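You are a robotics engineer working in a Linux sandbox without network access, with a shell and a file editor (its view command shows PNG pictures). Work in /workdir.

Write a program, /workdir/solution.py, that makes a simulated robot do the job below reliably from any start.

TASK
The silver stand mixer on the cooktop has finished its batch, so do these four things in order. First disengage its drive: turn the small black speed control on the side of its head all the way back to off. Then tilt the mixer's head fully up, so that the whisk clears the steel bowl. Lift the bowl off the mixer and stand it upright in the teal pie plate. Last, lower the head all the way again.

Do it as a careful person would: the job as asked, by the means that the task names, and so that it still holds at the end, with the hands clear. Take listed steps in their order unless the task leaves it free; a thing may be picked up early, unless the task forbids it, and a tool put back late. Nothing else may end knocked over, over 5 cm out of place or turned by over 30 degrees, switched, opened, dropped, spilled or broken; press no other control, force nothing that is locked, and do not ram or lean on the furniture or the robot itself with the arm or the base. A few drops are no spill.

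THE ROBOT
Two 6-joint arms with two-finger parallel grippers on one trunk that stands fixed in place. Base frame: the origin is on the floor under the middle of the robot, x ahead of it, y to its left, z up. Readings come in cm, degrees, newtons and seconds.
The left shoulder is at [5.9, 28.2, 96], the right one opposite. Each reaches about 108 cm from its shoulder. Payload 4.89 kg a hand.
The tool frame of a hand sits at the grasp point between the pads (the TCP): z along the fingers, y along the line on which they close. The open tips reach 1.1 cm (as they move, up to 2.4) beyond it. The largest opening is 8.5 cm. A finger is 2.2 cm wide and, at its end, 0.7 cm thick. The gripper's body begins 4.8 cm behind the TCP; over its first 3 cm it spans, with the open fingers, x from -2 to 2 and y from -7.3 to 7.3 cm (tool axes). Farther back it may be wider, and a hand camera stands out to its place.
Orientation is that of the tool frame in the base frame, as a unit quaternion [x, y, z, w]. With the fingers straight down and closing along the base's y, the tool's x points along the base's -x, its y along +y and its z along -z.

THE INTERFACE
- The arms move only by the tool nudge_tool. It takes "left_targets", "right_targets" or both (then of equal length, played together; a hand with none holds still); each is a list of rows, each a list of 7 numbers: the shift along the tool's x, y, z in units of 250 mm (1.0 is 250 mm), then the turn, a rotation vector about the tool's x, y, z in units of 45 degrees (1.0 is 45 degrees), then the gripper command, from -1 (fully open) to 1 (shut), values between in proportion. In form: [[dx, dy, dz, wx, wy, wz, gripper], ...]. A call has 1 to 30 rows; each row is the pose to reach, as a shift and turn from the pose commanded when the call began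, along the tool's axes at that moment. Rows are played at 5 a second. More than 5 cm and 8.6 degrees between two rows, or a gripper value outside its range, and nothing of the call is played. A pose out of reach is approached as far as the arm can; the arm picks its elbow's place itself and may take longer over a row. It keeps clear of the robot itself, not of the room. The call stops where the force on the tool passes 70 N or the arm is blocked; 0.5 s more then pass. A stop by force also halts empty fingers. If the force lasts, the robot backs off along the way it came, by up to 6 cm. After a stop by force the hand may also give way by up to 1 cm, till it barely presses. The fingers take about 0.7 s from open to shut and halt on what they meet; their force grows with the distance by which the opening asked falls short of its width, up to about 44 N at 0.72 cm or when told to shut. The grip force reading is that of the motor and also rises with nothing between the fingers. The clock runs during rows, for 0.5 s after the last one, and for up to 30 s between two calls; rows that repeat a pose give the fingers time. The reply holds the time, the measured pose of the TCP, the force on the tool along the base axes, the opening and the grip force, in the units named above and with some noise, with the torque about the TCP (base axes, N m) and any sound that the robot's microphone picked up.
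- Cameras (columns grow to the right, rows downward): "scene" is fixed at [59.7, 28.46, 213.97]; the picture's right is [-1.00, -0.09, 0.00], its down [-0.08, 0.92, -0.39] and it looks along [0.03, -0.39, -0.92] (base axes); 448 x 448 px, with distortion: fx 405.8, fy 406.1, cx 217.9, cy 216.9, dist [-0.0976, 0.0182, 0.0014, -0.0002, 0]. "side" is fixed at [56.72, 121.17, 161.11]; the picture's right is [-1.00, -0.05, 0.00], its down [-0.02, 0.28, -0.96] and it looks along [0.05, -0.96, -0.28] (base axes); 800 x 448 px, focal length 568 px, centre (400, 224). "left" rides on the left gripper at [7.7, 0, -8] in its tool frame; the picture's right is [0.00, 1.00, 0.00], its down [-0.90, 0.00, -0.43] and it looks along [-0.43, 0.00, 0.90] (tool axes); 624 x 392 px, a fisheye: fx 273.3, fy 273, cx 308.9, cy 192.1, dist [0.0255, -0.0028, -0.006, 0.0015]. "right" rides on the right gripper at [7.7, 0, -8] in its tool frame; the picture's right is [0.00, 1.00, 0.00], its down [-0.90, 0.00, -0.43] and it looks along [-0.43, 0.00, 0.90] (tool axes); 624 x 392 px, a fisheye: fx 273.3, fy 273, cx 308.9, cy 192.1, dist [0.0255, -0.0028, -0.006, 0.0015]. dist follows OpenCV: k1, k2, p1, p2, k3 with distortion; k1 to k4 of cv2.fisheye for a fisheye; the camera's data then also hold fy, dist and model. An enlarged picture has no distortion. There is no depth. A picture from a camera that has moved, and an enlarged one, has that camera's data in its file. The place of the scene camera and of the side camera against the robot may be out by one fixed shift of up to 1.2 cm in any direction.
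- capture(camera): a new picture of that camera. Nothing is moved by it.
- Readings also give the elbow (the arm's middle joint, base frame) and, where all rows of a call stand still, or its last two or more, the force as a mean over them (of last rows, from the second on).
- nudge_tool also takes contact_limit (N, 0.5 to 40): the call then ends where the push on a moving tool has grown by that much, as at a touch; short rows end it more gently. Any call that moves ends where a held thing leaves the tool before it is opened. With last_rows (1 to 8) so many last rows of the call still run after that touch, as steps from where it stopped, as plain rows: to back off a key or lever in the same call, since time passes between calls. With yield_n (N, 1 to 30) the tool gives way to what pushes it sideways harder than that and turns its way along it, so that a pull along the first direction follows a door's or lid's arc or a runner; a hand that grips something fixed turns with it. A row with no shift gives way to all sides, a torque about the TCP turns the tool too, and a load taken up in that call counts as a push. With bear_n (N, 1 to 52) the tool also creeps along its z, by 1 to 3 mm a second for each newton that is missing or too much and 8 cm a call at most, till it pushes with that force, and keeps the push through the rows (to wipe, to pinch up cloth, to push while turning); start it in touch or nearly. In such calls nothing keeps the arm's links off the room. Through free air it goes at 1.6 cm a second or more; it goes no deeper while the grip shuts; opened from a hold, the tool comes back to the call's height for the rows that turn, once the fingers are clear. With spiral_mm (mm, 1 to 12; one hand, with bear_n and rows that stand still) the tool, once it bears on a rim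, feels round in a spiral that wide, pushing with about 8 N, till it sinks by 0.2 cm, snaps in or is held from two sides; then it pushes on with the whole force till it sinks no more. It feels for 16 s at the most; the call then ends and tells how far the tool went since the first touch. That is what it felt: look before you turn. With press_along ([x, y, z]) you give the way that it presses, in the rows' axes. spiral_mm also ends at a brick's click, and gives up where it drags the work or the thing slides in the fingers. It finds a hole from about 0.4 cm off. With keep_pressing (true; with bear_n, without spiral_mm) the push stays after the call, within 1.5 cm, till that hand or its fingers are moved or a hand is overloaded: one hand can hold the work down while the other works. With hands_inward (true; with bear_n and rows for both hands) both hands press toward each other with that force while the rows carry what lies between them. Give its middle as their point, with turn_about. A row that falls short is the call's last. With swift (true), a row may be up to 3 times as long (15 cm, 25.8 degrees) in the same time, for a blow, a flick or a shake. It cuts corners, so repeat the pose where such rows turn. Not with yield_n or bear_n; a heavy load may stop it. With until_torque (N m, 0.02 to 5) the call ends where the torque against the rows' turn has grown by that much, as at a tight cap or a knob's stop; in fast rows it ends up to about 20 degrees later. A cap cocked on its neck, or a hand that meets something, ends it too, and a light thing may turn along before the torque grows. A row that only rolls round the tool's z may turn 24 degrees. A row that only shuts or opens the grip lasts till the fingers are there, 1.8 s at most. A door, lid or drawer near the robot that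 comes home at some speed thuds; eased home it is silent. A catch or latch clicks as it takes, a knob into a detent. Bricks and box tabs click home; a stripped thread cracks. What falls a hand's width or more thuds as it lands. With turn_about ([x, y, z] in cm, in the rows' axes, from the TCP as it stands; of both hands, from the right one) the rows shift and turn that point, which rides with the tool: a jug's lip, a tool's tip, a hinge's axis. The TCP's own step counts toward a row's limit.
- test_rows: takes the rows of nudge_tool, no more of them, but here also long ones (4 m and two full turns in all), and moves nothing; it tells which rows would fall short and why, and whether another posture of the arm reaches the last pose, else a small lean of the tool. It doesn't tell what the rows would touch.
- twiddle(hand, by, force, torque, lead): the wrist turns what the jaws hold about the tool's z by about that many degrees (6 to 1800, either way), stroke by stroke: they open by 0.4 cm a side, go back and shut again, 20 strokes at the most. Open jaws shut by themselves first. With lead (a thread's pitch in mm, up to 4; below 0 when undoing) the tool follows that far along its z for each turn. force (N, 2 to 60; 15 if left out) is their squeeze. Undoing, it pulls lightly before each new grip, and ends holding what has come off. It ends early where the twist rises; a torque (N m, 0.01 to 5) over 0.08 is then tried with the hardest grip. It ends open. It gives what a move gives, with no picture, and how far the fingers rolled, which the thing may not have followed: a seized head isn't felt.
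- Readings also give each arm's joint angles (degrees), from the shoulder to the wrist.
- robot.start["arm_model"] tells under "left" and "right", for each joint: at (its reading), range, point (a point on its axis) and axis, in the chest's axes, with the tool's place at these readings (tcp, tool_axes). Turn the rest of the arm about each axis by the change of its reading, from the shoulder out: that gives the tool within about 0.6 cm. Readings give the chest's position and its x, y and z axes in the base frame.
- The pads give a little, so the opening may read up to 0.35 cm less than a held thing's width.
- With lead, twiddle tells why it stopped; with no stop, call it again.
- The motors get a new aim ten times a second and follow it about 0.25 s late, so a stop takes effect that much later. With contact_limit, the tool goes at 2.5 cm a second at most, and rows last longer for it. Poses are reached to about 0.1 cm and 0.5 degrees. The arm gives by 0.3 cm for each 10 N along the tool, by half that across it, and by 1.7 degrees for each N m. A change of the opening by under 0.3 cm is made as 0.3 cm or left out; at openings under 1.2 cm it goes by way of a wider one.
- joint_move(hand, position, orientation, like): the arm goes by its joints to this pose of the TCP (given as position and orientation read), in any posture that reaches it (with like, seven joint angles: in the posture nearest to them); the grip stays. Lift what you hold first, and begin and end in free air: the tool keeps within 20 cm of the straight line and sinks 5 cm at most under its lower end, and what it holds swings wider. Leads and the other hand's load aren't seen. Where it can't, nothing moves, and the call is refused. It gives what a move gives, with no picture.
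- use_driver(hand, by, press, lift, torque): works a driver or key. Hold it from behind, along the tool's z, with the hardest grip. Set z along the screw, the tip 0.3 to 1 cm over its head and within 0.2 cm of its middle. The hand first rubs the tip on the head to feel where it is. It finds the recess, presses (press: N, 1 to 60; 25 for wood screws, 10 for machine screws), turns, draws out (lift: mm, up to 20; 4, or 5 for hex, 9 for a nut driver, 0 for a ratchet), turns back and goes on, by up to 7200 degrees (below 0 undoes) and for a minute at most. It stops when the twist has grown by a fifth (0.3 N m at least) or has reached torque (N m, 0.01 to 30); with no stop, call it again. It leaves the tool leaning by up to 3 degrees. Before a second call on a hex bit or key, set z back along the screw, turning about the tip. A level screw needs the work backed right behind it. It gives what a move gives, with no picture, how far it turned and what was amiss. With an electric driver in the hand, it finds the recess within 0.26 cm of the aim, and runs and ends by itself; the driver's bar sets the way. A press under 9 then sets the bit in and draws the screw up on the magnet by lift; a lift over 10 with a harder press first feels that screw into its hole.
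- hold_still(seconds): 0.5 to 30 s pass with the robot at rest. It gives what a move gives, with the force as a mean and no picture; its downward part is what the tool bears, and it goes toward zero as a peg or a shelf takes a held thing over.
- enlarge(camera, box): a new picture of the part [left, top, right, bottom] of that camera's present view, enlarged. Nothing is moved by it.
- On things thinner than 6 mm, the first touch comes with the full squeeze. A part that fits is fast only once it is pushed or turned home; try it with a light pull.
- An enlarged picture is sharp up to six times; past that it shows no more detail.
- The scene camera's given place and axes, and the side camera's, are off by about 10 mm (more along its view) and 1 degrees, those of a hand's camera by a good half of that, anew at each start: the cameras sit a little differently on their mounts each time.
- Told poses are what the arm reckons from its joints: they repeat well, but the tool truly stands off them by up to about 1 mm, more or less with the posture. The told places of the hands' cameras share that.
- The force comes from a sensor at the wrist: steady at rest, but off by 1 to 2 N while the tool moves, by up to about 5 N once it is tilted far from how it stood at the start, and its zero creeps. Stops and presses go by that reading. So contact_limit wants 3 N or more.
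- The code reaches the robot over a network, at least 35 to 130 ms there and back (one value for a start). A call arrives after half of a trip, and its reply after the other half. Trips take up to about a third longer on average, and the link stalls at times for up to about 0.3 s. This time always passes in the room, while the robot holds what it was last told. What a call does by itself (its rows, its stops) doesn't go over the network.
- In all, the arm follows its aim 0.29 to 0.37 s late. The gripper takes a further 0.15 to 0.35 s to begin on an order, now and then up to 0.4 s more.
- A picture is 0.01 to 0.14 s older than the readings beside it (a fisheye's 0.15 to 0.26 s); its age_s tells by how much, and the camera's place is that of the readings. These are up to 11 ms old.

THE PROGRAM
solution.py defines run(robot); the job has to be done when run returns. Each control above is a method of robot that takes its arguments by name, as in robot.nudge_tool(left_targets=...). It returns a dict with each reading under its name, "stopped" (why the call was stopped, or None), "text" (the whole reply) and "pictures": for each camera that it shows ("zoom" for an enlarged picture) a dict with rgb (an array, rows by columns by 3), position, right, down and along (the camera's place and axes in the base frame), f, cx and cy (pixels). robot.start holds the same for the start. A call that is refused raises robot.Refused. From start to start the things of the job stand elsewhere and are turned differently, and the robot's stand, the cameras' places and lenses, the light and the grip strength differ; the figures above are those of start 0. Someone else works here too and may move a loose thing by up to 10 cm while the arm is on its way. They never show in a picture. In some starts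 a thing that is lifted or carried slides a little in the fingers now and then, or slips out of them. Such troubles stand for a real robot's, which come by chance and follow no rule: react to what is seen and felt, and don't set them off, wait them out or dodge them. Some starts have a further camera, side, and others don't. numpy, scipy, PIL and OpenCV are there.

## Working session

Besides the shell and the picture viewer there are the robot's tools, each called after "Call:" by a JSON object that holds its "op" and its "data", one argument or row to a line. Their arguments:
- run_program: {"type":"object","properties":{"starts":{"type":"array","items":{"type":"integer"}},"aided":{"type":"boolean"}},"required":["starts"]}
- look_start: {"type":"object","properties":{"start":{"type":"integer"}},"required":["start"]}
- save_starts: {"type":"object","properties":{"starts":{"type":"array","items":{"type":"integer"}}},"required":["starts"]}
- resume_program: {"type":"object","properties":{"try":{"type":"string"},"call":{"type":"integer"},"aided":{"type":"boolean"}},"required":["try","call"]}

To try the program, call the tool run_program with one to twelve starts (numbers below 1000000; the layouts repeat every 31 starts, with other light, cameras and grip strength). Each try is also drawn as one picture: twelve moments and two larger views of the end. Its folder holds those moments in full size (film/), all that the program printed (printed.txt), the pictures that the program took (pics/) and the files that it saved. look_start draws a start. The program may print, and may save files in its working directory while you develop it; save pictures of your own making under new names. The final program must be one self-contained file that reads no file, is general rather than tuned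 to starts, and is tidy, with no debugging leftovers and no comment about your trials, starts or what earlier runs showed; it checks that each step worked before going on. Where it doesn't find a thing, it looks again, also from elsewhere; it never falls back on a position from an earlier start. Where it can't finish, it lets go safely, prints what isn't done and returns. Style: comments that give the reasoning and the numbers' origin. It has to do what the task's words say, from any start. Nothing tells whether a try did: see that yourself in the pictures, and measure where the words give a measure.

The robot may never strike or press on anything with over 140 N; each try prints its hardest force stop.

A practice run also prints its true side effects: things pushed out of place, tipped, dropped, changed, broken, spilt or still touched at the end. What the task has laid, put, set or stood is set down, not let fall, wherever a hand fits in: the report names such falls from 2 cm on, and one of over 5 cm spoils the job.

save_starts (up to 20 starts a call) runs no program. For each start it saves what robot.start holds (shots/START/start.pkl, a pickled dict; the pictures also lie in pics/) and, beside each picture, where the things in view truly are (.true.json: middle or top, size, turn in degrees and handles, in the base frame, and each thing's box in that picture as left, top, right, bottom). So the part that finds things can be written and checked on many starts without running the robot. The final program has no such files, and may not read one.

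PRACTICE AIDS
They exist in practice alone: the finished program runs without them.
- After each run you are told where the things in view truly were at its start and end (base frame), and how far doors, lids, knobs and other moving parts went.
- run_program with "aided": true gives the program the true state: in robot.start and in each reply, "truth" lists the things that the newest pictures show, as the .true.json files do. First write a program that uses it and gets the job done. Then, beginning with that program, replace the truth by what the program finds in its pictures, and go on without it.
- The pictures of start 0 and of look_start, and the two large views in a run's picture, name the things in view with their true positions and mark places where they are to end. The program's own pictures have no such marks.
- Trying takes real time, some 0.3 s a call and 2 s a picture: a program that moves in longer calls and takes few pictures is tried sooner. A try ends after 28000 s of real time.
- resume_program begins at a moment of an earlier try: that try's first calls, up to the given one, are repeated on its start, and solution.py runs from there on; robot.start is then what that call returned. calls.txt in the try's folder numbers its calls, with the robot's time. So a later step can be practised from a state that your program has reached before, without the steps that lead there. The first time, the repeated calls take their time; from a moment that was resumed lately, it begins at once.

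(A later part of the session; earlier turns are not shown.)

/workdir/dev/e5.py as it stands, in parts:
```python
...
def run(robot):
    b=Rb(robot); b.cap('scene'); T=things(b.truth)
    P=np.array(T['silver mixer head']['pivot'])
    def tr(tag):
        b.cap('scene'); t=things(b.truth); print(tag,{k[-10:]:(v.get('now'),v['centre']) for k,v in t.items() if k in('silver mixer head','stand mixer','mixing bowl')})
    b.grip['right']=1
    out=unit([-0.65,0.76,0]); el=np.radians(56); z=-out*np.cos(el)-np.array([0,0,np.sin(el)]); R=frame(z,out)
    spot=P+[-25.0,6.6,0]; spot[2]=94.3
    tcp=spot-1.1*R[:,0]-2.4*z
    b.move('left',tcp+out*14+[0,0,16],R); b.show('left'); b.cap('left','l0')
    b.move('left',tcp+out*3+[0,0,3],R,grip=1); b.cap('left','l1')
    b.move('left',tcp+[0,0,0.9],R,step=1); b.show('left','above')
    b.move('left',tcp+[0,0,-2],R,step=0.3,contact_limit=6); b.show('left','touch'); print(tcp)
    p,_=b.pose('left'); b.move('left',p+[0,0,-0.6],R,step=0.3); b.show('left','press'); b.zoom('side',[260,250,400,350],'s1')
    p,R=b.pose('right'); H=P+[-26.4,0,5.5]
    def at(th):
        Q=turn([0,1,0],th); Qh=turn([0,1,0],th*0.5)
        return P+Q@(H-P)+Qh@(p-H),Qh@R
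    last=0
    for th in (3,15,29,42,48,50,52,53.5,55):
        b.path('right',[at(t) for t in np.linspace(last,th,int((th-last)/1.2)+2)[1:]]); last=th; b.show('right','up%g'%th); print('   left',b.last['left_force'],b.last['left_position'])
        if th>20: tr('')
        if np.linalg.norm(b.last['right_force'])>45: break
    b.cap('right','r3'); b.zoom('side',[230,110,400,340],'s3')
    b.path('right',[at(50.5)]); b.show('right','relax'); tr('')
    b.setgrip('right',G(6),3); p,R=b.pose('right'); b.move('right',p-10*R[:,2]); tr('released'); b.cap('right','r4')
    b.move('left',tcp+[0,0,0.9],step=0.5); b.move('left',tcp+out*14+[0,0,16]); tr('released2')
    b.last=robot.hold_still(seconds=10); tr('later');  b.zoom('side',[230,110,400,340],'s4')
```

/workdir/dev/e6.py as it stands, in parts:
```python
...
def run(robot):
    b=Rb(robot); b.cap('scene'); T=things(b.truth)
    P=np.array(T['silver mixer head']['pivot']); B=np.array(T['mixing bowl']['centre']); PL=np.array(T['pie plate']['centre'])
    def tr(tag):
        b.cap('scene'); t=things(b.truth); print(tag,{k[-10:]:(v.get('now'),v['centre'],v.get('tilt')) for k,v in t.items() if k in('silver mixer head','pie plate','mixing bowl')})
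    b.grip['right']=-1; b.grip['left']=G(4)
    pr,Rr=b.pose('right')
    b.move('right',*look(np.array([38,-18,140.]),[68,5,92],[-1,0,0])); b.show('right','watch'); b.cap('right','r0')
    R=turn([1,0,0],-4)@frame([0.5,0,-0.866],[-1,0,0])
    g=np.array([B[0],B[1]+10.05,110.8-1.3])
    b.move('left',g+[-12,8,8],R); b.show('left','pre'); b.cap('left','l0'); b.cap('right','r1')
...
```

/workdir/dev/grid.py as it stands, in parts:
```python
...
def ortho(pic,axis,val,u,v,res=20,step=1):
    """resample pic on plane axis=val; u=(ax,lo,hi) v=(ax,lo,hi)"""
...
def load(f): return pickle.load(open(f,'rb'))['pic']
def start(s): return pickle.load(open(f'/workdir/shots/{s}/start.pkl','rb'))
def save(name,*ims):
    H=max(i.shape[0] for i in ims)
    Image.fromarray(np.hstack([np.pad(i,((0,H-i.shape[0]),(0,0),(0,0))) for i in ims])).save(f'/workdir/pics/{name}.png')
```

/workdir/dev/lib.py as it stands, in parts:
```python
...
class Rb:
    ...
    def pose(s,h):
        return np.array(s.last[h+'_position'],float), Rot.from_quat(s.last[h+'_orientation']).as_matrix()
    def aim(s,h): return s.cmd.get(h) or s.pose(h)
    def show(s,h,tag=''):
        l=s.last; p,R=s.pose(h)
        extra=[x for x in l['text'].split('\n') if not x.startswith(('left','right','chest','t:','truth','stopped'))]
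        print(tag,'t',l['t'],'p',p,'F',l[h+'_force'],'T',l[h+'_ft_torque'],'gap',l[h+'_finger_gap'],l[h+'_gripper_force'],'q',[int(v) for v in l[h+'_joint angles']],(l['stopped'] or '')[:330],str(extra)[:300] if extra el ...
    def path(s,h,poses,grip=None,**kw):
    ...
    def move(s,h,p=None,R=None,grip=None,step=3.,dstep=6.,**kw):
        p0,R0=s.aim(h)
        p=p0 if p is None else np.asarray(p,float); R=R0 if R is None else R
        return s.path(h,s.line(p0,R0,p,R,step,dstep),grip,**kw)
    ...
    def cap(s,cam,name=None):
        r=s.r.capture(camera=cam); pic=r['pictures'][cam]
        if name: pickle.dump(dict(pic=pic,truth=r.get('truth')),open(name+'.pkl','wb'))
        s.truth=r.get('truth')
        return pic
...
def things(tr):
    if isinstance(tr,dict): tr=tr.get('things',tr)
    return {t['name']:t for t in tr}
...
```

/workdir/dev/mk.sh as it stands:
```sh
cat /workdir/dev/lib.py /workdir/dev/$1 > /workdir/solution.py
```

View /workdir/pics/a.png

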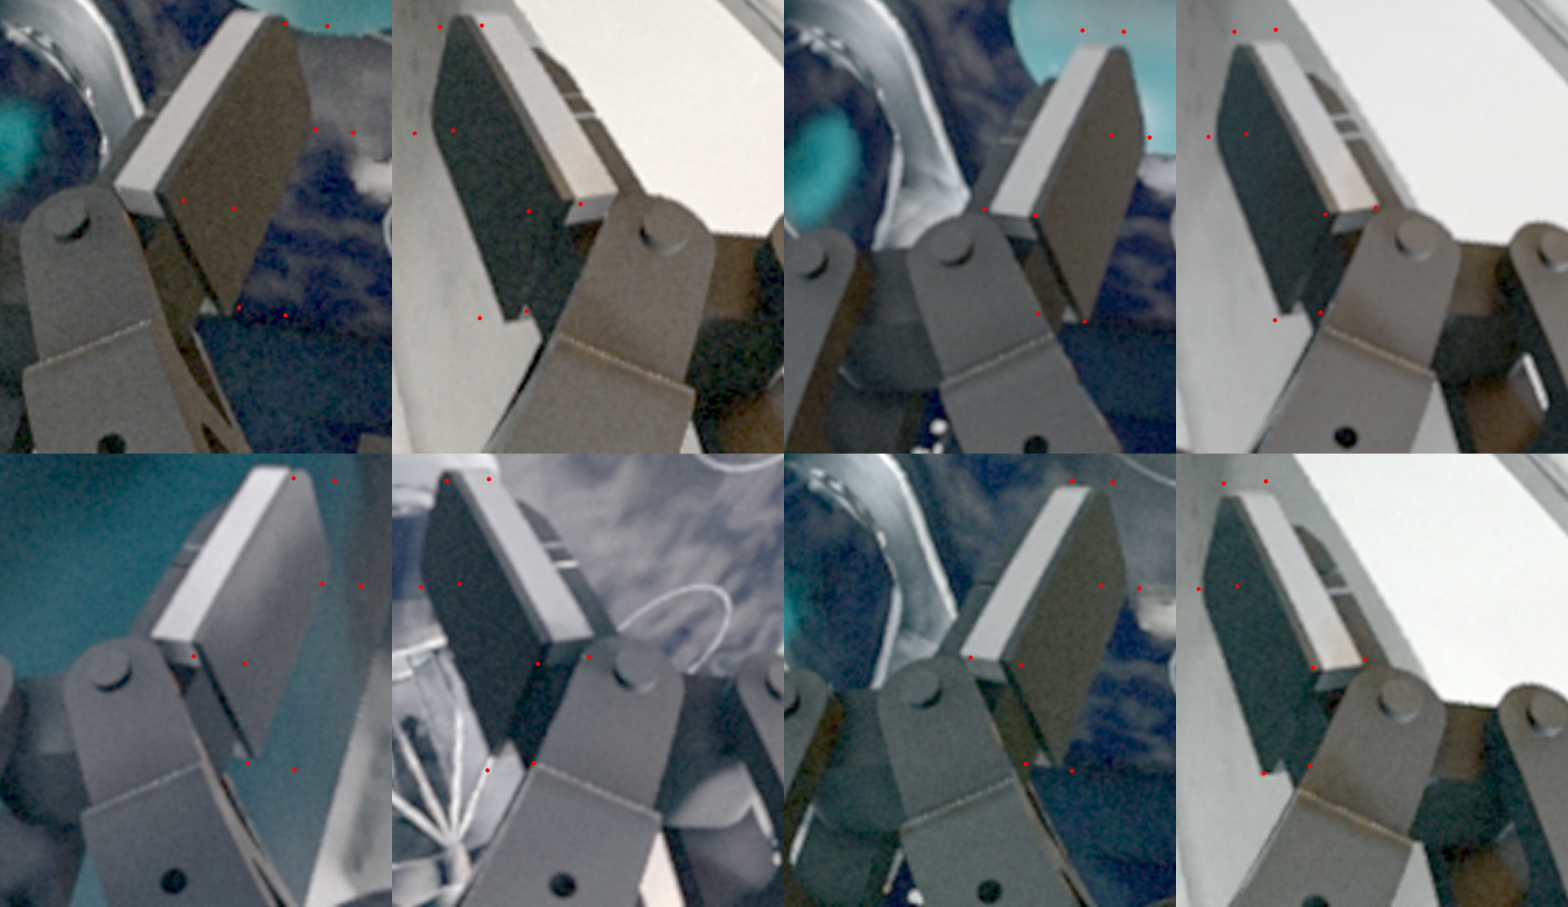

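```bash
cd /workdir/dev; cat > core.py <<'E'
import cv2
import numpy as np
from scipy.ndimage import map_coordinates
from scipy.optimize import minimize
from scipy.spatial.transform import Rotation

X, Y, UP = np.eye(3)


# ---------------------------------------------------------------- geometry

def unit(v):
    v = np.asarray(v, float)
    return v / np.linalg.norm(v)


def turn(axis, degrees):
    return Rotation.from_rotvec(unit(axis) * np.radians(degrees)).as_matrix()


def angle_between(a, b):
    return np.degrees(np.arccos(np.clip(unit(a) @ unit(b), -1, 1)))


def frame(z, x_hint):
    """The orientation with this z axis whose x axis lies nearest to x_hint."""
    z = unit(z)
    x = unit(x_hint - z * (x_hint @ z))
    return np.column_stack([x, np.cross(z, x), z])


def grid(*ranges):
    """All combinations of the given values, one to a row."""
    return np.stack(np.meshgrid(*ranges, indexing="ij"), -1).reshape(-1, len(ranges))


def span(half, step):
    return np.arange(-round(half / step), round(half / step) + 1) * step


# An outline is an array of short 3D segments (n, 2, 3) that should show as edges.

def polyline(points, pieces=1):
    points = np.asarray(points, float)
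    at = np.linspace(0, len(points) - 1, (len(points) - 1) * pieces + 1)
    fine = np.column_stack([np.interp(at, np.arange(len(points)), c) for c in points.T])
    return np.stack([fine[:-1], fine[1:]], 1)


def ring(centre, axis, radius, pieces, facing=None):
    """A circle; with facing (the eye), only the 140 degrees of it turned toward that point."""
    if facing is None:
        axes, half = frame(axis, np.eye(3)[np.argmin(np.abs(axis))]), np.pi
    else:
        axes, half = frame(axis, facing - centre), np.radians(70)
    a = np.linspace(-half, half, pieces + 1)
    return polyline(centre + radius * (np.outer(np.cos(a), axes[:, 0]) + np.outer(np.sin(a), axes[:, 1])))


def silhouette(origin, axis, profile, eye, pieces):
    """Both flanks of a turned body, given as (place along the axis, radius) pairs."""
    axes = frame(axis, eye - origin)
    eye_off, _, eye_along = (eye - origin) @ axes
    parts = [np.empty((0, 2, 3))]
    for (s0, r0), (s1, r1) in zip(profile, profile[1:]):
        # The sight lines graze a cone where its normal is square to them.
        cos = (r0 + (r1 - r0) / (s1 - s0) * (eye_along - s0)) / eye_off
        cos = np.clip(cos, -1, 1)
        for sin in (np.sqrt(1 - cos ** 2), -np.sqrt(1 - cos ** 2)):
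            ends = np.array([[r0 * cos, r0 * sin, s0], [r1 * cos, r1 * sin, s1]])
            parts.append(polyline(origin + ends @ axes.T, pieces))
    return np.concatenate(parts)


# ---------------------------------------------------------------- pictures

class View:
    """One picture with its camera; scores how well an outline matches it."""

    def __init__(self, picture, shift=(0, 0, 0)):
        self.data = picture
        self.axes = np.column_stack([picture["right"], picture["down"], picture["along"]])
        self.eye = picture["position"] + self.axes @ np.asarray(shift, float)
        self.rgb = picture["rgb"].astype(np.float32)
        # The logarithm makes contrast independent of exposure; the offset hushes grain in the dark.
        self.log = np.log(self.rgb + 20)
        self.tensors = {}

    def project(self, points):
        c = (points - self.eye) @ self.axes
        x, y, z = c[..., 0], c[..., 1], c[..., 2]
        model, k = self.data.get("model"), self.data.get("dist")
        if model == "fisheye":
            r = np.hypot(x, y) + 1e-9
            a = np.arctan2(r, z)
            gain = a * np.polyval([k[3], k[2], k[1], k[0], 1], np.minimum(a, 1.5) ** 2) / r
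            x, y = x * gain, y * gain
        else:
            x, y = x / np.maximum(z, 1e-3), y / np.maximum(z, 1e-3)
            if model == "radial":
                r2 = np.minimum(x * x + y * y, 1.5)
                gain = np.polyval([k[4], k[1], k[0], 1], r2)
                x, y = (x * gain + 2 * k[2] * x * y + k[3] * (r2 + 2 * x * x),
                        y * gain + 2 * k[3] * x * y + k[2] * (r2 + 2 * y * y))
        f = self.data["f"]
        return np.stack([self.data["cx"] + f * x, self.data["cy"] + self.data.get("fy", f) * y], -1)

    @staticmethod
    def sample(image, pixels):
        return map_coordinates(image, [pixels[..., 1], pixels[..., 0]], order=1, cval=0.0)

    def tensor(self, blur):
        """The colour structure tensor, spread by blur pixels: it shows steps and thin lines alike."""
        if blur not in self.tensors:
            smooth = cv2.GaussianBlur(self.log, (0, 0), 0.8)
            gx = cv2.Sobel(smooth, cv2.CV_32F, 1, 0, scale=1 / 8)
            gy = cv2.Sobel(smooth, cv2.CV_32F, 0, 1, scale=1 / 8)
            self.tensors[blur] = [cv2.GaussianBlur(t.mean(2), (0, 0), blur)
                                  for t in (gx * gx, gx * gy, gy * gy)]
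        return self.tensors[blur]

    def edges(self, outline, blur):
        """For each segment, the contrast across it less that along it: about 0 off an edge."""
        ends = self.project(outline)
        middle = ends.mean(-2)
        t = ends[..., 1, :] - ends[..., 0, :]
        t /= np.linalg.norm(t, axis=-1, keepdims=True) + 1e-9
        xx, xy, yy = (self.sample(j, middle) for j in self.tensor(blur))
        along = xx * t[..., 0] ** 2 + 2 * xy * t[..., 0] * t[..., 1] + yy * t[..., 1] ** 2
        along = np.sqrt(np.maximum(along, 0))
        across = np.sqrt(np.maximum(xx + yy - along ** 2, 0))
        # A strong edge (0.1 per pixel or more) counts little more than a fair one, so that glints don't rule.
        return (across - along) / (across + along + 0.06)


def best_shifts(score, outline, shifts, count=1):
    """The shifts of an outline that score best, as (score, shift) pairs at least 3 steps apart."""
    scores = np.concatenate([score(outline + part[:, None, None, :])
                             for part in np.array_split(shifts, len(shifts) // 500 + 1)])
    apart = 3 * np.linalg.norm(shifts[1] - shifts[0])
    best = []
    for _ in range(count):
        i = np.argmax(scores)
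        best.append((scores[i], shifts[i]))
        scores[np.linalg.norm(shifts - shifts[i], axis=1) < apart] = -np.inf
    return best


def climb(score, start, steps):
    """Local search for the best score; steps gives each parameter's scale."""
    start, steps = np.asarray(start, float), np.asarray(steps, float)
    simplex = np.vstack([np.zeros(len(start)), np.eye(len(start))])
    found = minimize(lambda p: -score(start + p * steps), simplex[0], method="Nelder-Mead",
                     options={"initial_simplex": simplex, "xatol": 0.03, "fatol": 1e-4})
    return start + found.x * steps, -found.fun
E
cat > t_pad.py <<'E'
from core import *
import pickle
from grid import save
np.set_printoptions(precision=2,suppress=True,linewidth=150)
def pads(gap,m):
    yi,yo,zt,zb,xn,xf,yr=m; parts=[]
    for s in (-1,1):
        g=gap/2
        parts+= [polyline([[xn,s*(g+yi),zb],[xn,s*(g+yi),zt]],8),polyline([[xn,s*(g+yo),zb],[xn,s*(g+yo),zt]],8),
                 polyline([[xn,s*(g+yi),zt],[xn,s*(g+yo),zt]],4),polyline([[xn,s*(g+yi),zb],[xn,s*(g+yo),zb]],4),
                 polyline([[xn-.3,s*(g+yr),zt],[xf,s*(g+yr),zt],[xf,s*(g+yr),zb+.5]],4)]
    return np.concatenate(parts)
m=np.array([0.13,0.68,1.1,-2.65,1.1,-1.1,0.0])
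D=[]
for s in range(31):
    d=pickle.load(open(f'/workdir/shots/{s}/start.pkl','rb'))
    for h in('left','right'):
        D.append((View(d['pictures'][h]),np.array(d[h+'_position']),Rotation.from_quat(d[h+'_orientation']).as_matrix(),d[h+'_finger_gap']))
S=[]
for v,p,R,g in D:
    o=p+pads(g,m)@R.T
    c=best_shifts(lambda o:v.edges(o,2).mean(-1),o,grid(span(1.4,.14),span(1.4,.14),span(1.4,.28))@v.axes.T,3)
    r=[climb(lambda t:v.edges(o+t,0.7).mean(),t,[.1]*3) for _,t in c]; r.sort(key=lambda x:-x[1])
    S.append(r[0][0])
for it in range(3):
    m,sc=climb(lambda m:np.mean([v.edges(p+t+pads(g,m)@R.T,0.7).mean() for (v,p,R,g),t in zip(D,S)]),m,[.04]*7)
    r=[climb(lambda t:v.edges(p+t+pads(g,m)@R.T,0.7).mean(),t,[.05]*3) for (v,p,R,g),t in zip(D,S)]; S=[x[0] for x in r]
    L=np.array([t@R for (v,p,R,g),t in zip(D,S)]); print(m,sc,'mean',L.mean(0),'sd',L.std(0),'max',abs(L).max(0))
print(np.array([x[1] for x in r]))
ims=[]
for i in np.argsort([x[1] for x in r])[:6]:
    v,p,R,g=D[i]; im=cv2.resize((255*(v.rgb/255.)**0.5).astype(np.uint8),None,fx=2,fy=2,interpolation=cv2.INTER_CUBIC)
    for uv in v.project(p+S[i]+pads(g,m)@R.T).mean(1): cv2.circle(im,tuple(int(x) for x in (uv+.5)*2),1,(255,0,0),-1)
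    ims.append(im[450:,200:1050])
save('a',np.vstack(ims[:3]),np.vstack(ims[3:]))
E
time python3 t_pad.py
```

```text
[ 0.22  0.7   1.02 -2.49  1.04 -0.86 -0.08] 0.5758149657206663 mean [ 0.07  0.04 -0.17] sd [0.48 0.34 0.62] max [0.99 0.74 1.58]
[ 0.23  0.7   1.02 -2.49  1.03 -0.85 -0.08] 0.6072589245027936 mean [ 0.07  0.04 -0.17] sd [0.48 0.34 0.62] max [0.99 0.74 1.58]
[ 0.23  0.7   1.02 -2.48  1.03 -0.85 -0.08] 0.6073014065406344 mean [ 0.07  0.04 -0.17] sd [0.48 0.34 0.62] max [0.99 0.74 1.58]
[0.38 0.59 0.61 0.53 0.63 0.6  0.6  0.61 0.65 0.59 0.61 0.6  0.62 0.59 0.63 0.62 0.64 0.59 0.64 0.62 0.66 0.65 0.53 0.61 0.63 0.61 0.65 0.62 0.62
 0.59 0.64 0.59 0.66 0.55 0.63 0.56 0.63 0.65 0.6  0.64 0.64 0.57 0.61 0.56 0.65 0.63 0.59 0.59 0.59 0.59 0.64 0.62 0.59 0.6  0.57 0.55 0.65 0.58
 0.63 0.64 0.64 0.64]
real	0m20.437s
user	0m19.418s
sys	0m1.040s
```

View /workdir/pics/a.png

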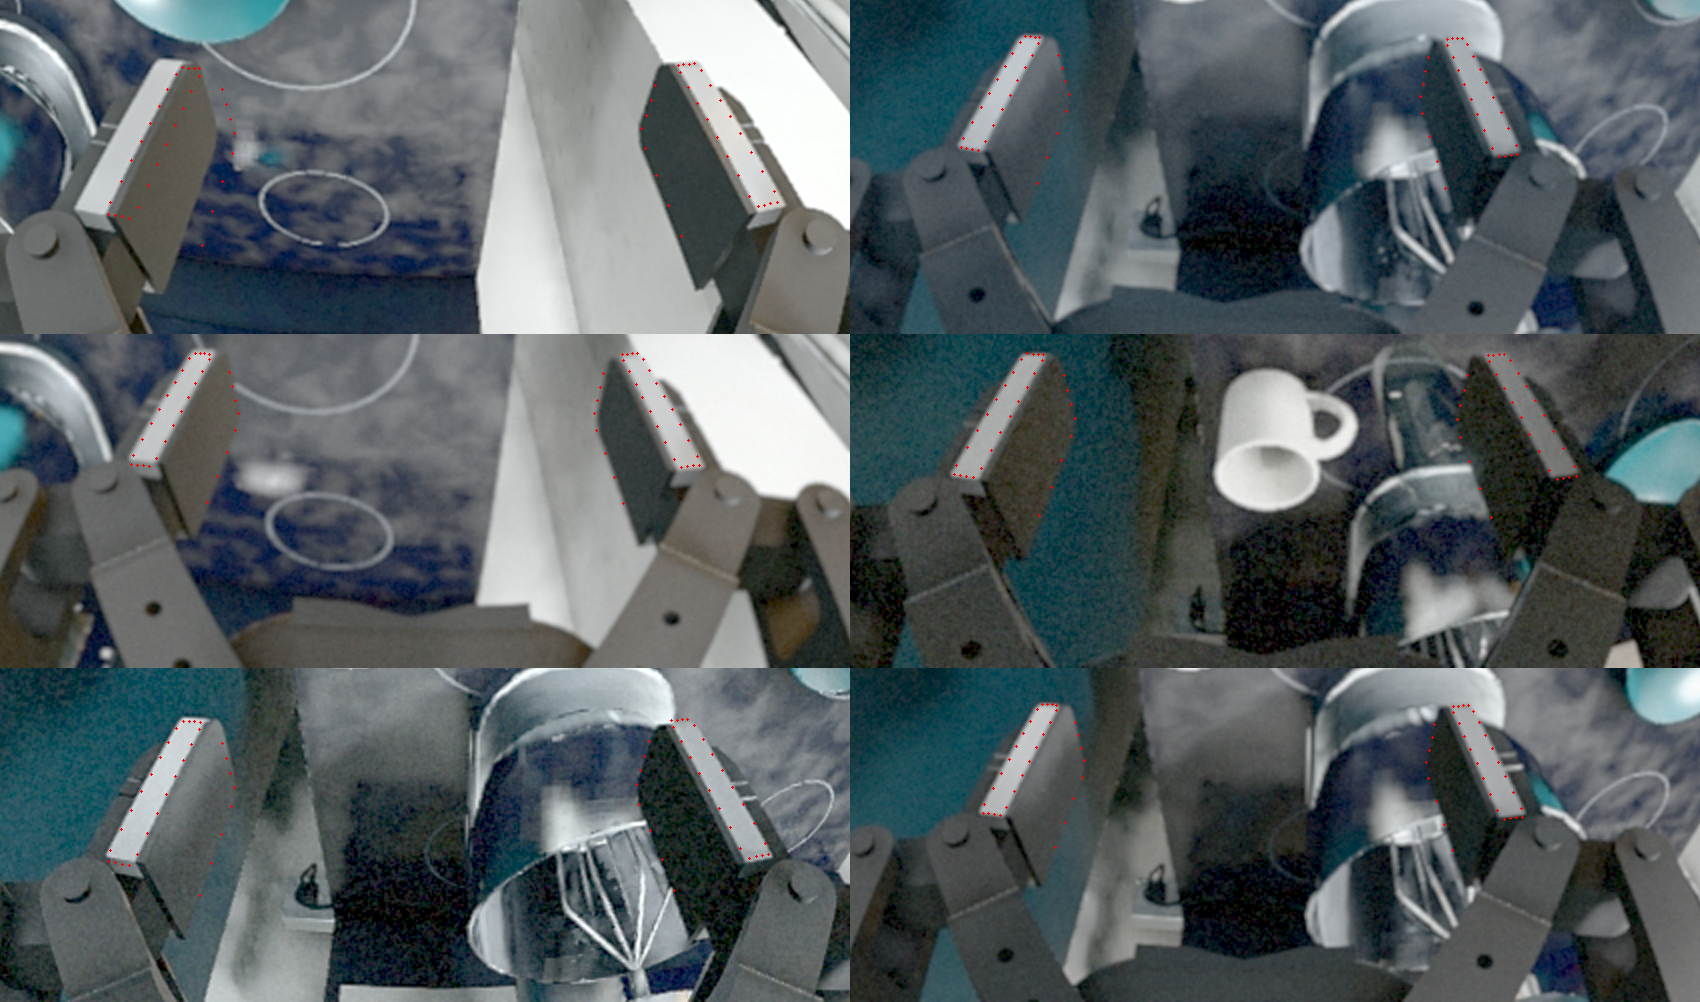

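```bash
cd /workdir/dev; python3 - <<'E'
s=open('core.py').read()
s=s.replace('''    def __init__(self, picture, shift=(0, 0, 0)):
        self.data = picture
        self.axes = np.column_stack([picture["right"], picture["down"], picture["along"]])
        self.eye = picture["position"] + self.axes @ np.asarray(shift, float)
''','''    def __init__(self, picture, mount=np.zeros(6)):
        self.data = picture
        self.remount(mount)
''')
s=s.replace('''    def project(self, points):''','''    def remount(self, mount):
        """Corrects the camera's told pose by a shift (cm) and a turn (degrees) in its own axes."""
        told = np.column_stack([self.data["right"], self.data["down"], self.data["along"]])
        self.eye = self.data["position"] + told @ mount[:3]
        self.axes = told @ Rotation.from_rotvec(np.radians(mount[3:])).as_matrix()

    def project(self, points):''')
open('core.py','w').write(s)
E
cat > t_pad.py <<'E'
from core import *
import pickle
from grid import save
np.set_printoptions(precision=2,suppress=True,linewidth=150)
def pads(gap,m):
    yi,yo,zt,zb,xn,xf,yr=m; parts=[]
    for s in (-1,1):
        g=gap/2
        parts+= [polyline([[xn,s*(g+yi),zb],[xn,s*(g+yi),zt]],8),polyline([[xn,s*(g+yo),zb],[xn,s*(g+yo),zt]],8),
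                 polyline([[xn,s*(g+yi),zt],[xn,s*(g+yo),zt]],4),polyline([[xn,s*(g+yi),zb],[xn,s*(g+yo),zb]],4),
                 polyline([[xn-.3,s*(g+yr),zt],[xf,s*(g+yr),zt],[xf,s*(g+yr),zb+.5]],4)]
    return np.concatenate(parts)
m=np.array([0.23,0.7,1.02,-2.48,1.03,-0.85,-0.08])
D=[]
for s in range(31):
    d=pickle.load(open(f'/workdir/shots/{s}/start.pkl','rb'))
    for h in('left','right'):
        D.append((View(d['pictures'][h]),np.array(d[h+'_position']),Rotation.from_quat(d[h+'_orientation']).as_matrix(),d[h+'_finger_gap']))
def sc(d,mt,m):
    v,p,R,g=d; v.remount(mt); return v.edges(p+pads(g,m)@R.T,0.7).mean()-0.003*np.sum((mt[3:]/0.6)**2)
S=[]
for d in D:
    v,p,R,g=d
    o=p+pads(g,m)@R.T
    c=best_shifts(lambda o:v.edges(o,2).mean(-1),o,grid(span(1.4,.14),span(1.4,.14),span(2.6,.26))@v.axes.T,3)
    A=v.axes.copy()
    r=[climb(lambda t:sc(d,t,m),np.r_[-t@A,0,0,0],[.1]*3+[.4]*3) for _,t in c]; r.sort(key=lambda x:-x[1])
    S.append(r[0][0])
S=np.array(S)
for it in range(4):
    print(m,'mean',S.mean(0),'sd',S.std(0),'max',abs(S).max(0)); S-=S.mean(0)
    m,_=climb(lambda m:np.mean([sc(d,t,m) for d,t in zip(D,S)]),m,[.04]*7)
    r=[climb(lambda t:sc(d,t,m),t,[.05]*3+[.3]*3) for d,t in zip(D,S)]; S=np.array([x[0] for x in r])
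print(m,np.sort([x[1] for x in r]))
E
time python3 t_pad.py
cat > t_mix.py <<'E'
from core import *
import pickle,json,glob
from grid import save,load
np.set_printoptions(precision=2,suppress=True,linewidth=150)
def truth(s):
    T={}
    for f in glob.glob(f'/workdir/shots/{s}/pics/*.true.json'):
        for t in json.load(open(f))['things']: T[t['name']]=t
    return T
def draw(v,o,sc=2,box=None,g=0.6):
    im=cv2.resize((255*(v.rgb/255.)**g).astype(np.uint8),None,fx=sc,fy=sc,interpolation=cv2.INTER_CUBIC)
    uv=v.project(o).mean(1)
    for q in uv: cv2.circle(im,tuple(int(x) for x in np.clip((q+.5)*sc,-9999,9999)),1,(255,0,0),-1)
    if box:
        c=np.clip((uv.min(0)+uv.max(0))/2*sc,box//2,None).astype(int); im=im[c[1]-box//2:c[1]+box//2,c[0]-box//2:c[0]+box//2]; im=np.pad(im,((0,box-im.shape[0]),(0,box-im.shape[1]),(0,0)))
    return im
E
python3 - <<'E'
from t_mix import *
from grid import ortho
z=load('../runs/007_start0/s4.pkl'); 
a=ortho(z,1,-15,(0,112,66),(2,150,110),20,2)
z=load('../runs/003_start0/z2.pkl')
b=ortho(z,2,126,(0,108,68),(1,-25,-4),20,2)
c=ortho(z,2,94.3,(0,108,68),(1,-23,-3),20,2)
save('a',a,np.vstack([b,c]))
E
```

```text
[ 0.23  0.7   1.02 -2.48  1.03 -0.85 -0.08] mean [-0.05 -0.02  0.2  -0.08  0.02 -0.08] sd [0.34 0.35 0.72 0.26 0.18 0.27] max [0.76 0.95 1.9  0.61 0.44 0.81]
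[ 0.22  0.71  0.84 -2.66  1.11 -0.77 -0.08] mean [-0.05 -0.    0.01 -0.03  0.02 -0.08] sd [0.34 0.35 0.72 0.26 0.2  0.29] max [0.83 0.91 1.83 0.58 0.39 0.77]
[ 0.21  0.7   0.82 -2.68  1.13 -0.76 -0.09] mean [-0.05 -0.01  0.01 -0.05  0.01 -0.08] sd [0.34 0.35 0.71 0.26 0.19 0.29] max [0.82 0.88 1.82 0.73 0.5  0.87]
[ 0.2   0.69  0.81 -2.68  1.13 -0.75 -0.1 ] mean [-0.04  0.    0.01  0.01 -0.   -0.07] sd [0.35 0.35 0.71 0.3  0.22 0.29] max [0.79 0.84 1.83 0.85 0.49 0.87]
[ 0.2   0.69  0.81 -2.68  1.14 -0.75 -0.1 ] [0.56 0.56 0.57 0.58 0.58 0.59 0.59 0.59 0.59 0.59 0.6  0.6  0.6  0.6  0.6  0.6  0.6  0.61 0.61 0.61 0.61 0.61 0.62 0.62 0.62 0.62 0.62 0.62 0.62
 0.62 0.62 0.62 0.62 0.63 0.63 0.63 0.63 0.63 0.63 0.63 0.63 0.64 0.64 0.64 0.64 0.64 0.64 0.64 0.64 0.64 0.65 0.65 0.65 0.65 0.65 0.65 0.66 0.66
 0.66 0.67 0.67 0.67]
real	1m2.245s
user	1m1.484s
sys	0m0.702s
```

View /workdir/pics/a.png

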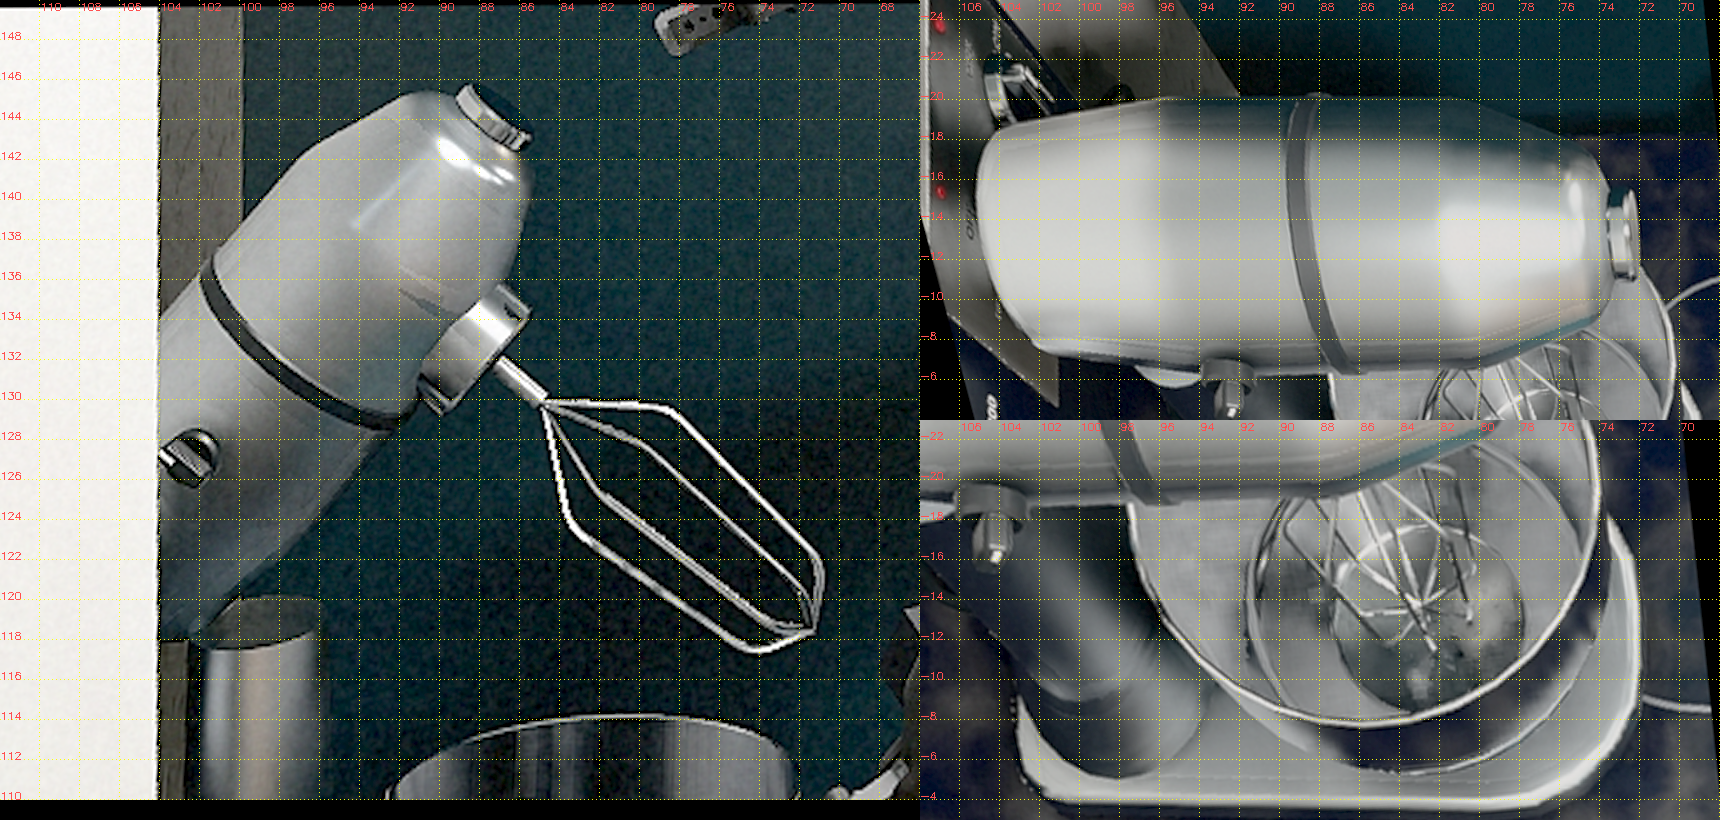

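```bash
cd /workdir/dev; cat > model.py <<'E'
from core import *
COOKTOP = 91.5
HINGE_HEIGHT = 29.0
HEAD_AXIS = 5.5
HEAD_PROFILE = [(-24.3, 4.2), (-17.8, 6.1), (-10.5, 6.2), (-3.3, 6.2), (4.3, 4.9)]
BAND = (-11.5, -10.6); BAND_R=6.35
HUB_FACE, HUB_RADIUS = -27.0, 2.2
DIAL = np.array([-6.5, 6.3, 5.5]); DISC=(0.6,1.45)
WHISK_X = -17.0
RIM_RADIUS, BOWL_HEIGHT = 10.15, 16.5
FOOT_HEIGHT = 2.8
PAD=[ 0.2,0.69,0.81,-2.68,1.14,-0.75,-0.1 ]
def pad_outline(gap):
    yi,yo,zt,zb,xn,xf,yr=PAD; parts=[]
    for s in (-1,1):
        g=gap/2
        parts+= [polyline([[xn,s*(g+yi),zb],[xn,s*(g+yi),zt]],8),polyline([[xn,s*(g+yo),zb],[xn,s*(g+yo),zt]],8),
                 polyline([[xn,s*(g+yi),zt],[xn,s*(g+yo),zt]],4),polyline([[xn,s*(g+yi),zb],[xn,s*(g+yo),zb]],4),
                 polyline([[xn-.3,s*(g+yr),zt],[xf,s*(g+yr),zt],[xf,s*(g+yr),zb+.5]],4)]
    return np.concatenate(parts)
def fit_mount(pic,p,R,gap):
    v=View(pic); o=p+pad_outline(gap)@R.T; A=v.axes.copy()
    c=best_shifts(lambda o:v.edges(o,2).mean(-1),o,grid(span(1.4,.14),span(1.4,.14),span(2.6,.26))@A.T,3)
    def sc(mt):
        v.remount(mt); return v.edges(o,0.7).mean()-0.003*np.sum((mt[3:]/0.6)**2)
    return max((climb(sc,np.r_[-t@A,0,0,0],[.1]*3+[.4]*3) for _,t in c),key=lambda x:x[1])
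class Mixer:
    def __init__(self, hinge, yaw, tilt=0.0):
        self.hinge, self.yaw, self.tilt = np.asarray(hinge, float), yaw, tilt
        self.axes = turn(UP, yaw)
        self.head_axes = self.axes @ turn(Y, tilt)
    def at(self, point): return self.hinge + np.asarray(point) @ self.axes.T
    def on_head(self, point): return self.hinge + np.asarray(point) @ self.head_axes.T
    def head_outline(self, eye):
        back, side, _ = self.head_axes.T
        core = self.on_head([0, 0, HEAD_AXIS])
        parts = [silhouette(core, back, HEAD_PROFILE, eye, 6)]
        hub = core + HUB_FACE * back
        from_front = unit(eye - hub) @ -back
        if from_front < 0.8:
            parts += [ring(core + x * back, back, BAND_R, 12, eye) for x in BAND]
        parts.append(ring(hub, back, HUB_RADIUS, 24) if from_front > 0.3 else ring(hub, back, HUB_RADIUS, 6, eye))
        disc = self.on_head(DIAL + DISC[0] * Y)
        if unit(eye - disc) @ side > 0.5:
            parts.append(ring(disc, side, DISC[1], 16))
        return np.concatenate(parts)
    def outline(self, eye):
        rim = ring(self.at([WHISK_X, 0, FOOT_HEIGHT + BOWL_HEIGHT - HINGE_HEIGHT]), UP, RIM_RADIUS, 40)
        return np.concatenate([self.head_outline(eye), rim])
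E
cat > t2.py <<'E'
from t_mix import *
from model import *
import time
ims=[]
for s in range(31):
    t0=time.time()
    d=pickle.load(open(f'/workdir/shots/{s}/start.pkl','rb')); v=View(d['pictures']['scene']); T=truth(s); P=np.array(T['silver mixer head']['pivot'])
    c0=np.array([95,-5,120.5]); C=[]
    for yaw in span(36,6):
        o=Mixer(c0,yaw).outline(v.eye)
        C+=[(sc,np.r_[c0+t,yaw]) for sc,t in best_shifts(lambda o:v.edges(o,2.5).mean(-1),o,grid(span(24,1.2),span(30,1.2),[0]),2)]
    C.sort(key=lambda x:-x[0])
    r=[climb(lambda p:v.edges(Mixer(p[:3],p[3]).outline(v.eye),1.2).mean(),c,[.6,.6,.6,2]) for _,c in C[:4]]; r.sort(key=lambda x:-x[1])
    wrong=max([sc for sc,c in C if np.linalg.norm(c[:3]-P)>6]+[0])
    print(s,'coarse %.2f wrong %.2f fine %.2f'%(C[0][0],wrong,r[0][1]),r[0][0]-np.r_[P,0],'%.1fs'%(time.time()-t0))
    ims.append(draw(v,Mixer(r[0][0][:3],r[0][0][3]).outline(v.eye),2,400))
save('a',np.vstack([np.hstack(ims[i:i+4]) for i in (0,4)]))
E
python3 t2.py
```

```text
0 coarse 0.31 wrong 0.22 fine 0.37 [ 0.73  0.37 -2.95 -1.14] 1.6s
1 coarse 0.31 wrong 0.24 fine 0.38 [ 0.76 -4.47 -2.02 -1.04] 1.5s
2 coarse 0.25 wrong 0.19 fine 0.35 [ 1.19 -1.33 -7.12  0.42] 1.6s
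3 coarse 0.29 wrong 0.23 fine 0.35 [-0.3  -1.35 -3.59 -0.48] 1.6s
4 coarse 0.32 wrong 0.20 fine 0.38 [ 1.66 -2.09 -2.44 -2.41] 1.4s
5 coarse 0.31 wrong 0.20 fine 0.36 [ 1.12 -2.6  -5.1  -0.2 ] 1.7s
6 coarse 0.27 wrong 0.19 fine 0.36 [-0.92 -3.44 -6.58 -1.67] 1.6s
7 coarse 0.39 wrong 0.24 fine 0.46 [-0.09 -2.52 -4.31  0.15] 1.5s
8 coarse 0.27 wrong 0.19 fine 0.36 [-1.14 -2.66 -6.02  0.11] 1.7s
9 coarse 0.33 wrong 0.29 fine 0.38 [ 0.13 -0.19 -0.2  -0.17] 1.5s
10 coarse 0.28 wrong 0.19 fine 0.35 [-0.48 -1.16 -4.13 -2.03] 1.6s
11 coarse 0.33 wrong 0.20 fine 0.36 [ 1.46 -2.34 -0.64 -0.93] 1.4s
12 coarse 0.38 wrong 0.26 fine 0.45 [-0.88 -1.73 -5.23 -0.32] 1.6s
13 coarse 0.32 wrong 0.21 fine 0.38 [ 0.87 -3.74 -2.15 -1.54] 1.7s
14 coarse 0.31 wrong 0.23 fine 0.38 [ 2.97  0.89 -3.59 -0.4 ] 1.6s
15 coarse 0.27 wrong 0.22 fine 0.35 [ 1.89 -2.99 -4.61 -2.35] 1.6s
16 coarse 0.29 wrong 0.21 fine 0.35 [ 0.53 -0.71 -3.06 -1.66] 1.6s
17 coarse 0.30 wrong 0.23 fine 0.37 [ 0.   -1.42 -3.63 -0.01] 1.5s
18 coarse 0.32 wrong 0.22 fine 0.38 [-0.26 -2.27 -2.13 -2.34] 1.5s
19 coarse 0.30 wrong 0.26 fine 0.38 [ 0.37 -2.   -3.87 -0.2 ] 1.6s
20 coarse 0.23 wrong 0.18 fine 0.32 [-0.45 -1.74 -4.28 -1.45] 1.5s
21 coarse 0.30 wrong 0.24 fine 0.38 [ 3.59 -2.69 -4.37 -3.04] 1.6s
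22 coarse 0.30 wrong 0.22 fine 0.37 [-2.97 -0.81 -4.19 -1.37] 1.6s
23 coarse 0.20 wrong 0.15 fine 0.32 [ -1.7   -3.74 -16.22  -2.23] 1.7s
24 coarse 0.29 wrong 0.19 fine 0.36 [-3.33 -2.37 -4.23 -1.35] 1.6s
25 coarse 0.23 wrong 0.15 fine 0.33 [-1.64 -2.13 -3.63  0.24] 1.6s
26 coarse 0.30 wrong 0.23 fine 0.35 [ 0.69 -3.41 -4.27 -1.89] 1.5s
27 coarse 0.29 wrong 0.24 fine 0.39 [ 1.52 -0.84 -0.33  0.53] 1.6s
28 coarse 0.31 wrong 0.24 fine 0.37 [-1.11 -1.96 -3.93  0.78] 1.5s
29 coarse 0.23 wrong 0.18 fine 0.34 [-0.66 -0.54 -6.58  0.02] 1.5s
30 coarse 0.33 wrong 0.20 fine 0.40 [-1.26 -0.49 -4.01 -0.35] 1.5s
```

View /workdir/pics/a.png

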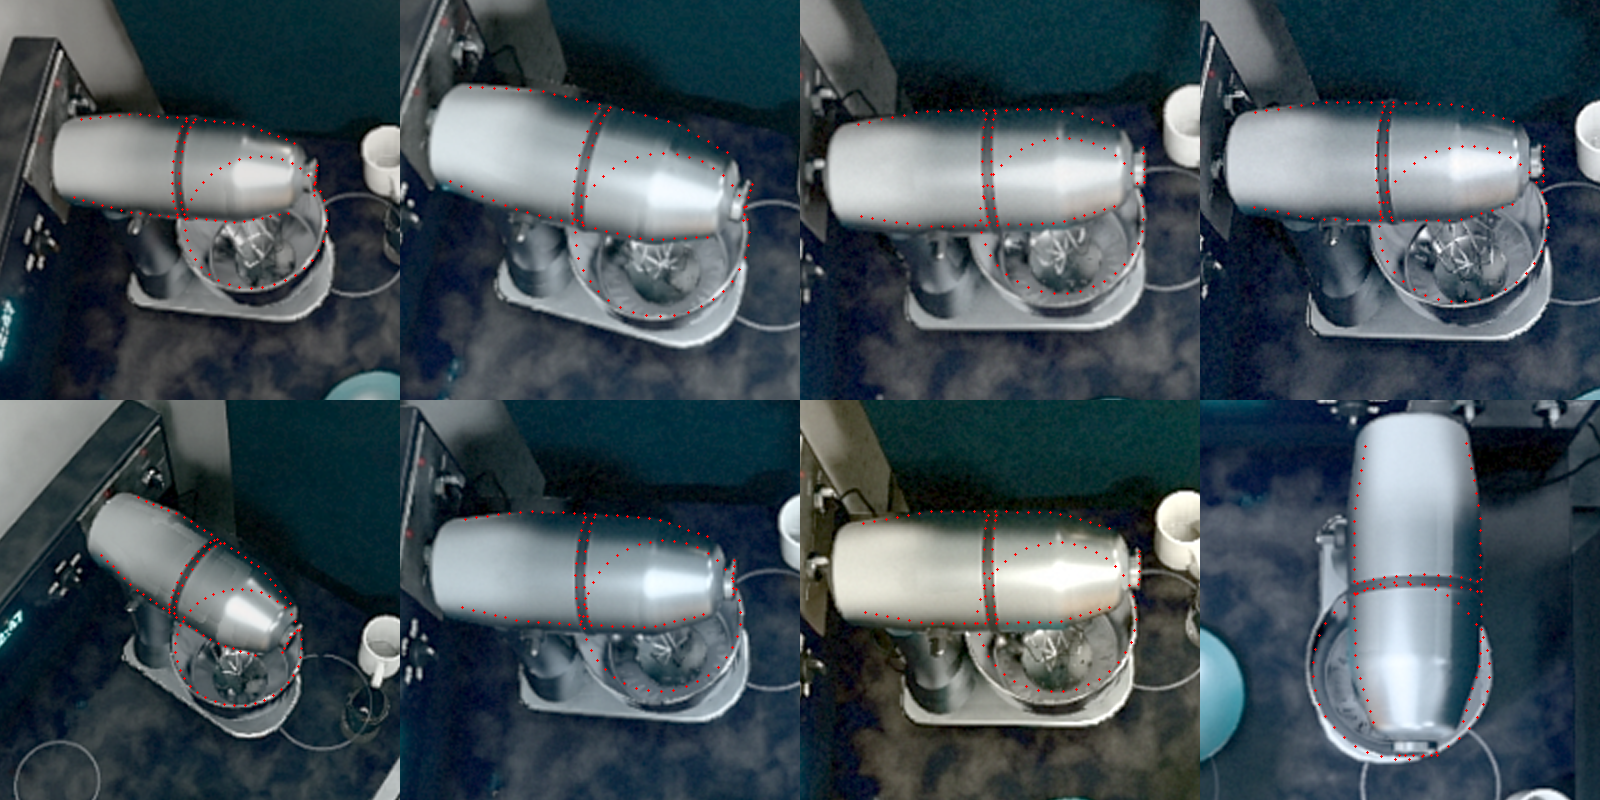

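```bash
cd /workdir/dev; cat > e7.py <<'E'
def dialR(a,th):
    a=np.radians(a); R=frame([np.sin(a),-np.cos(a),0],[1,1,0]); return turn([0,-1,0],th)@R
def look(pos,at,xh):
    c=frame(np.asarray(at,float)-pos,xh); R=c@turn([0,1,0],25.5); return np.asarray(pos)-R@[7.7,0,-8],R
def run(robot):
    b=Rb(robot); T=things(robot.start['truth'])
    D=np.array(T['silver mixer speed dial']['pivot']); P=np.array(T['silver mixer head']['pivot'])
    out=dict(T=T,start=robot.start)
    def cap(h,n):
        pic=b.cap(h); p,R=b.pose(h); out[n]=dict(pic=pic,p=p,R=R,gap=b.last[h+'_finger_gap'])
    def tcp(R,h): return D+[0,h,0]-2.4*R[:,2]+1.1*R[:,0]
    b.move('left',D+[-22,22,2],dialR(60,0)); cap('left','L0')
    R=dialR(48,0); b.move('left',tcp(R,12),R); cap('left','L1')
    R=dialR(48,30); b.move('left',tcp(R,6),R); cap('left','L2')
    R=dialR(48,0); b.move('left',tcp(R,6),R); cap('left','L3')
    b.move('left',D+[-22,22,2],dialR(60,0))
    R=frame([1,0,0],[0,0,-1])
    b.move('right',P+[-44,0,8],R); cap('right','R0')
    b.move('right',P+[-34,0,5.5],R); cap('right','R1')
    b.move('right',P+[-44,0,8],R)
    b.move('right',*look(P+[-58,-3,20.],P+[-28,20,-28],[-1,0,0])); cap('right','R2')
    pickle.dump(out,open('data.pkl','wb'))
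E
sh mk.sh e7.py
```

```text
(no output)
```

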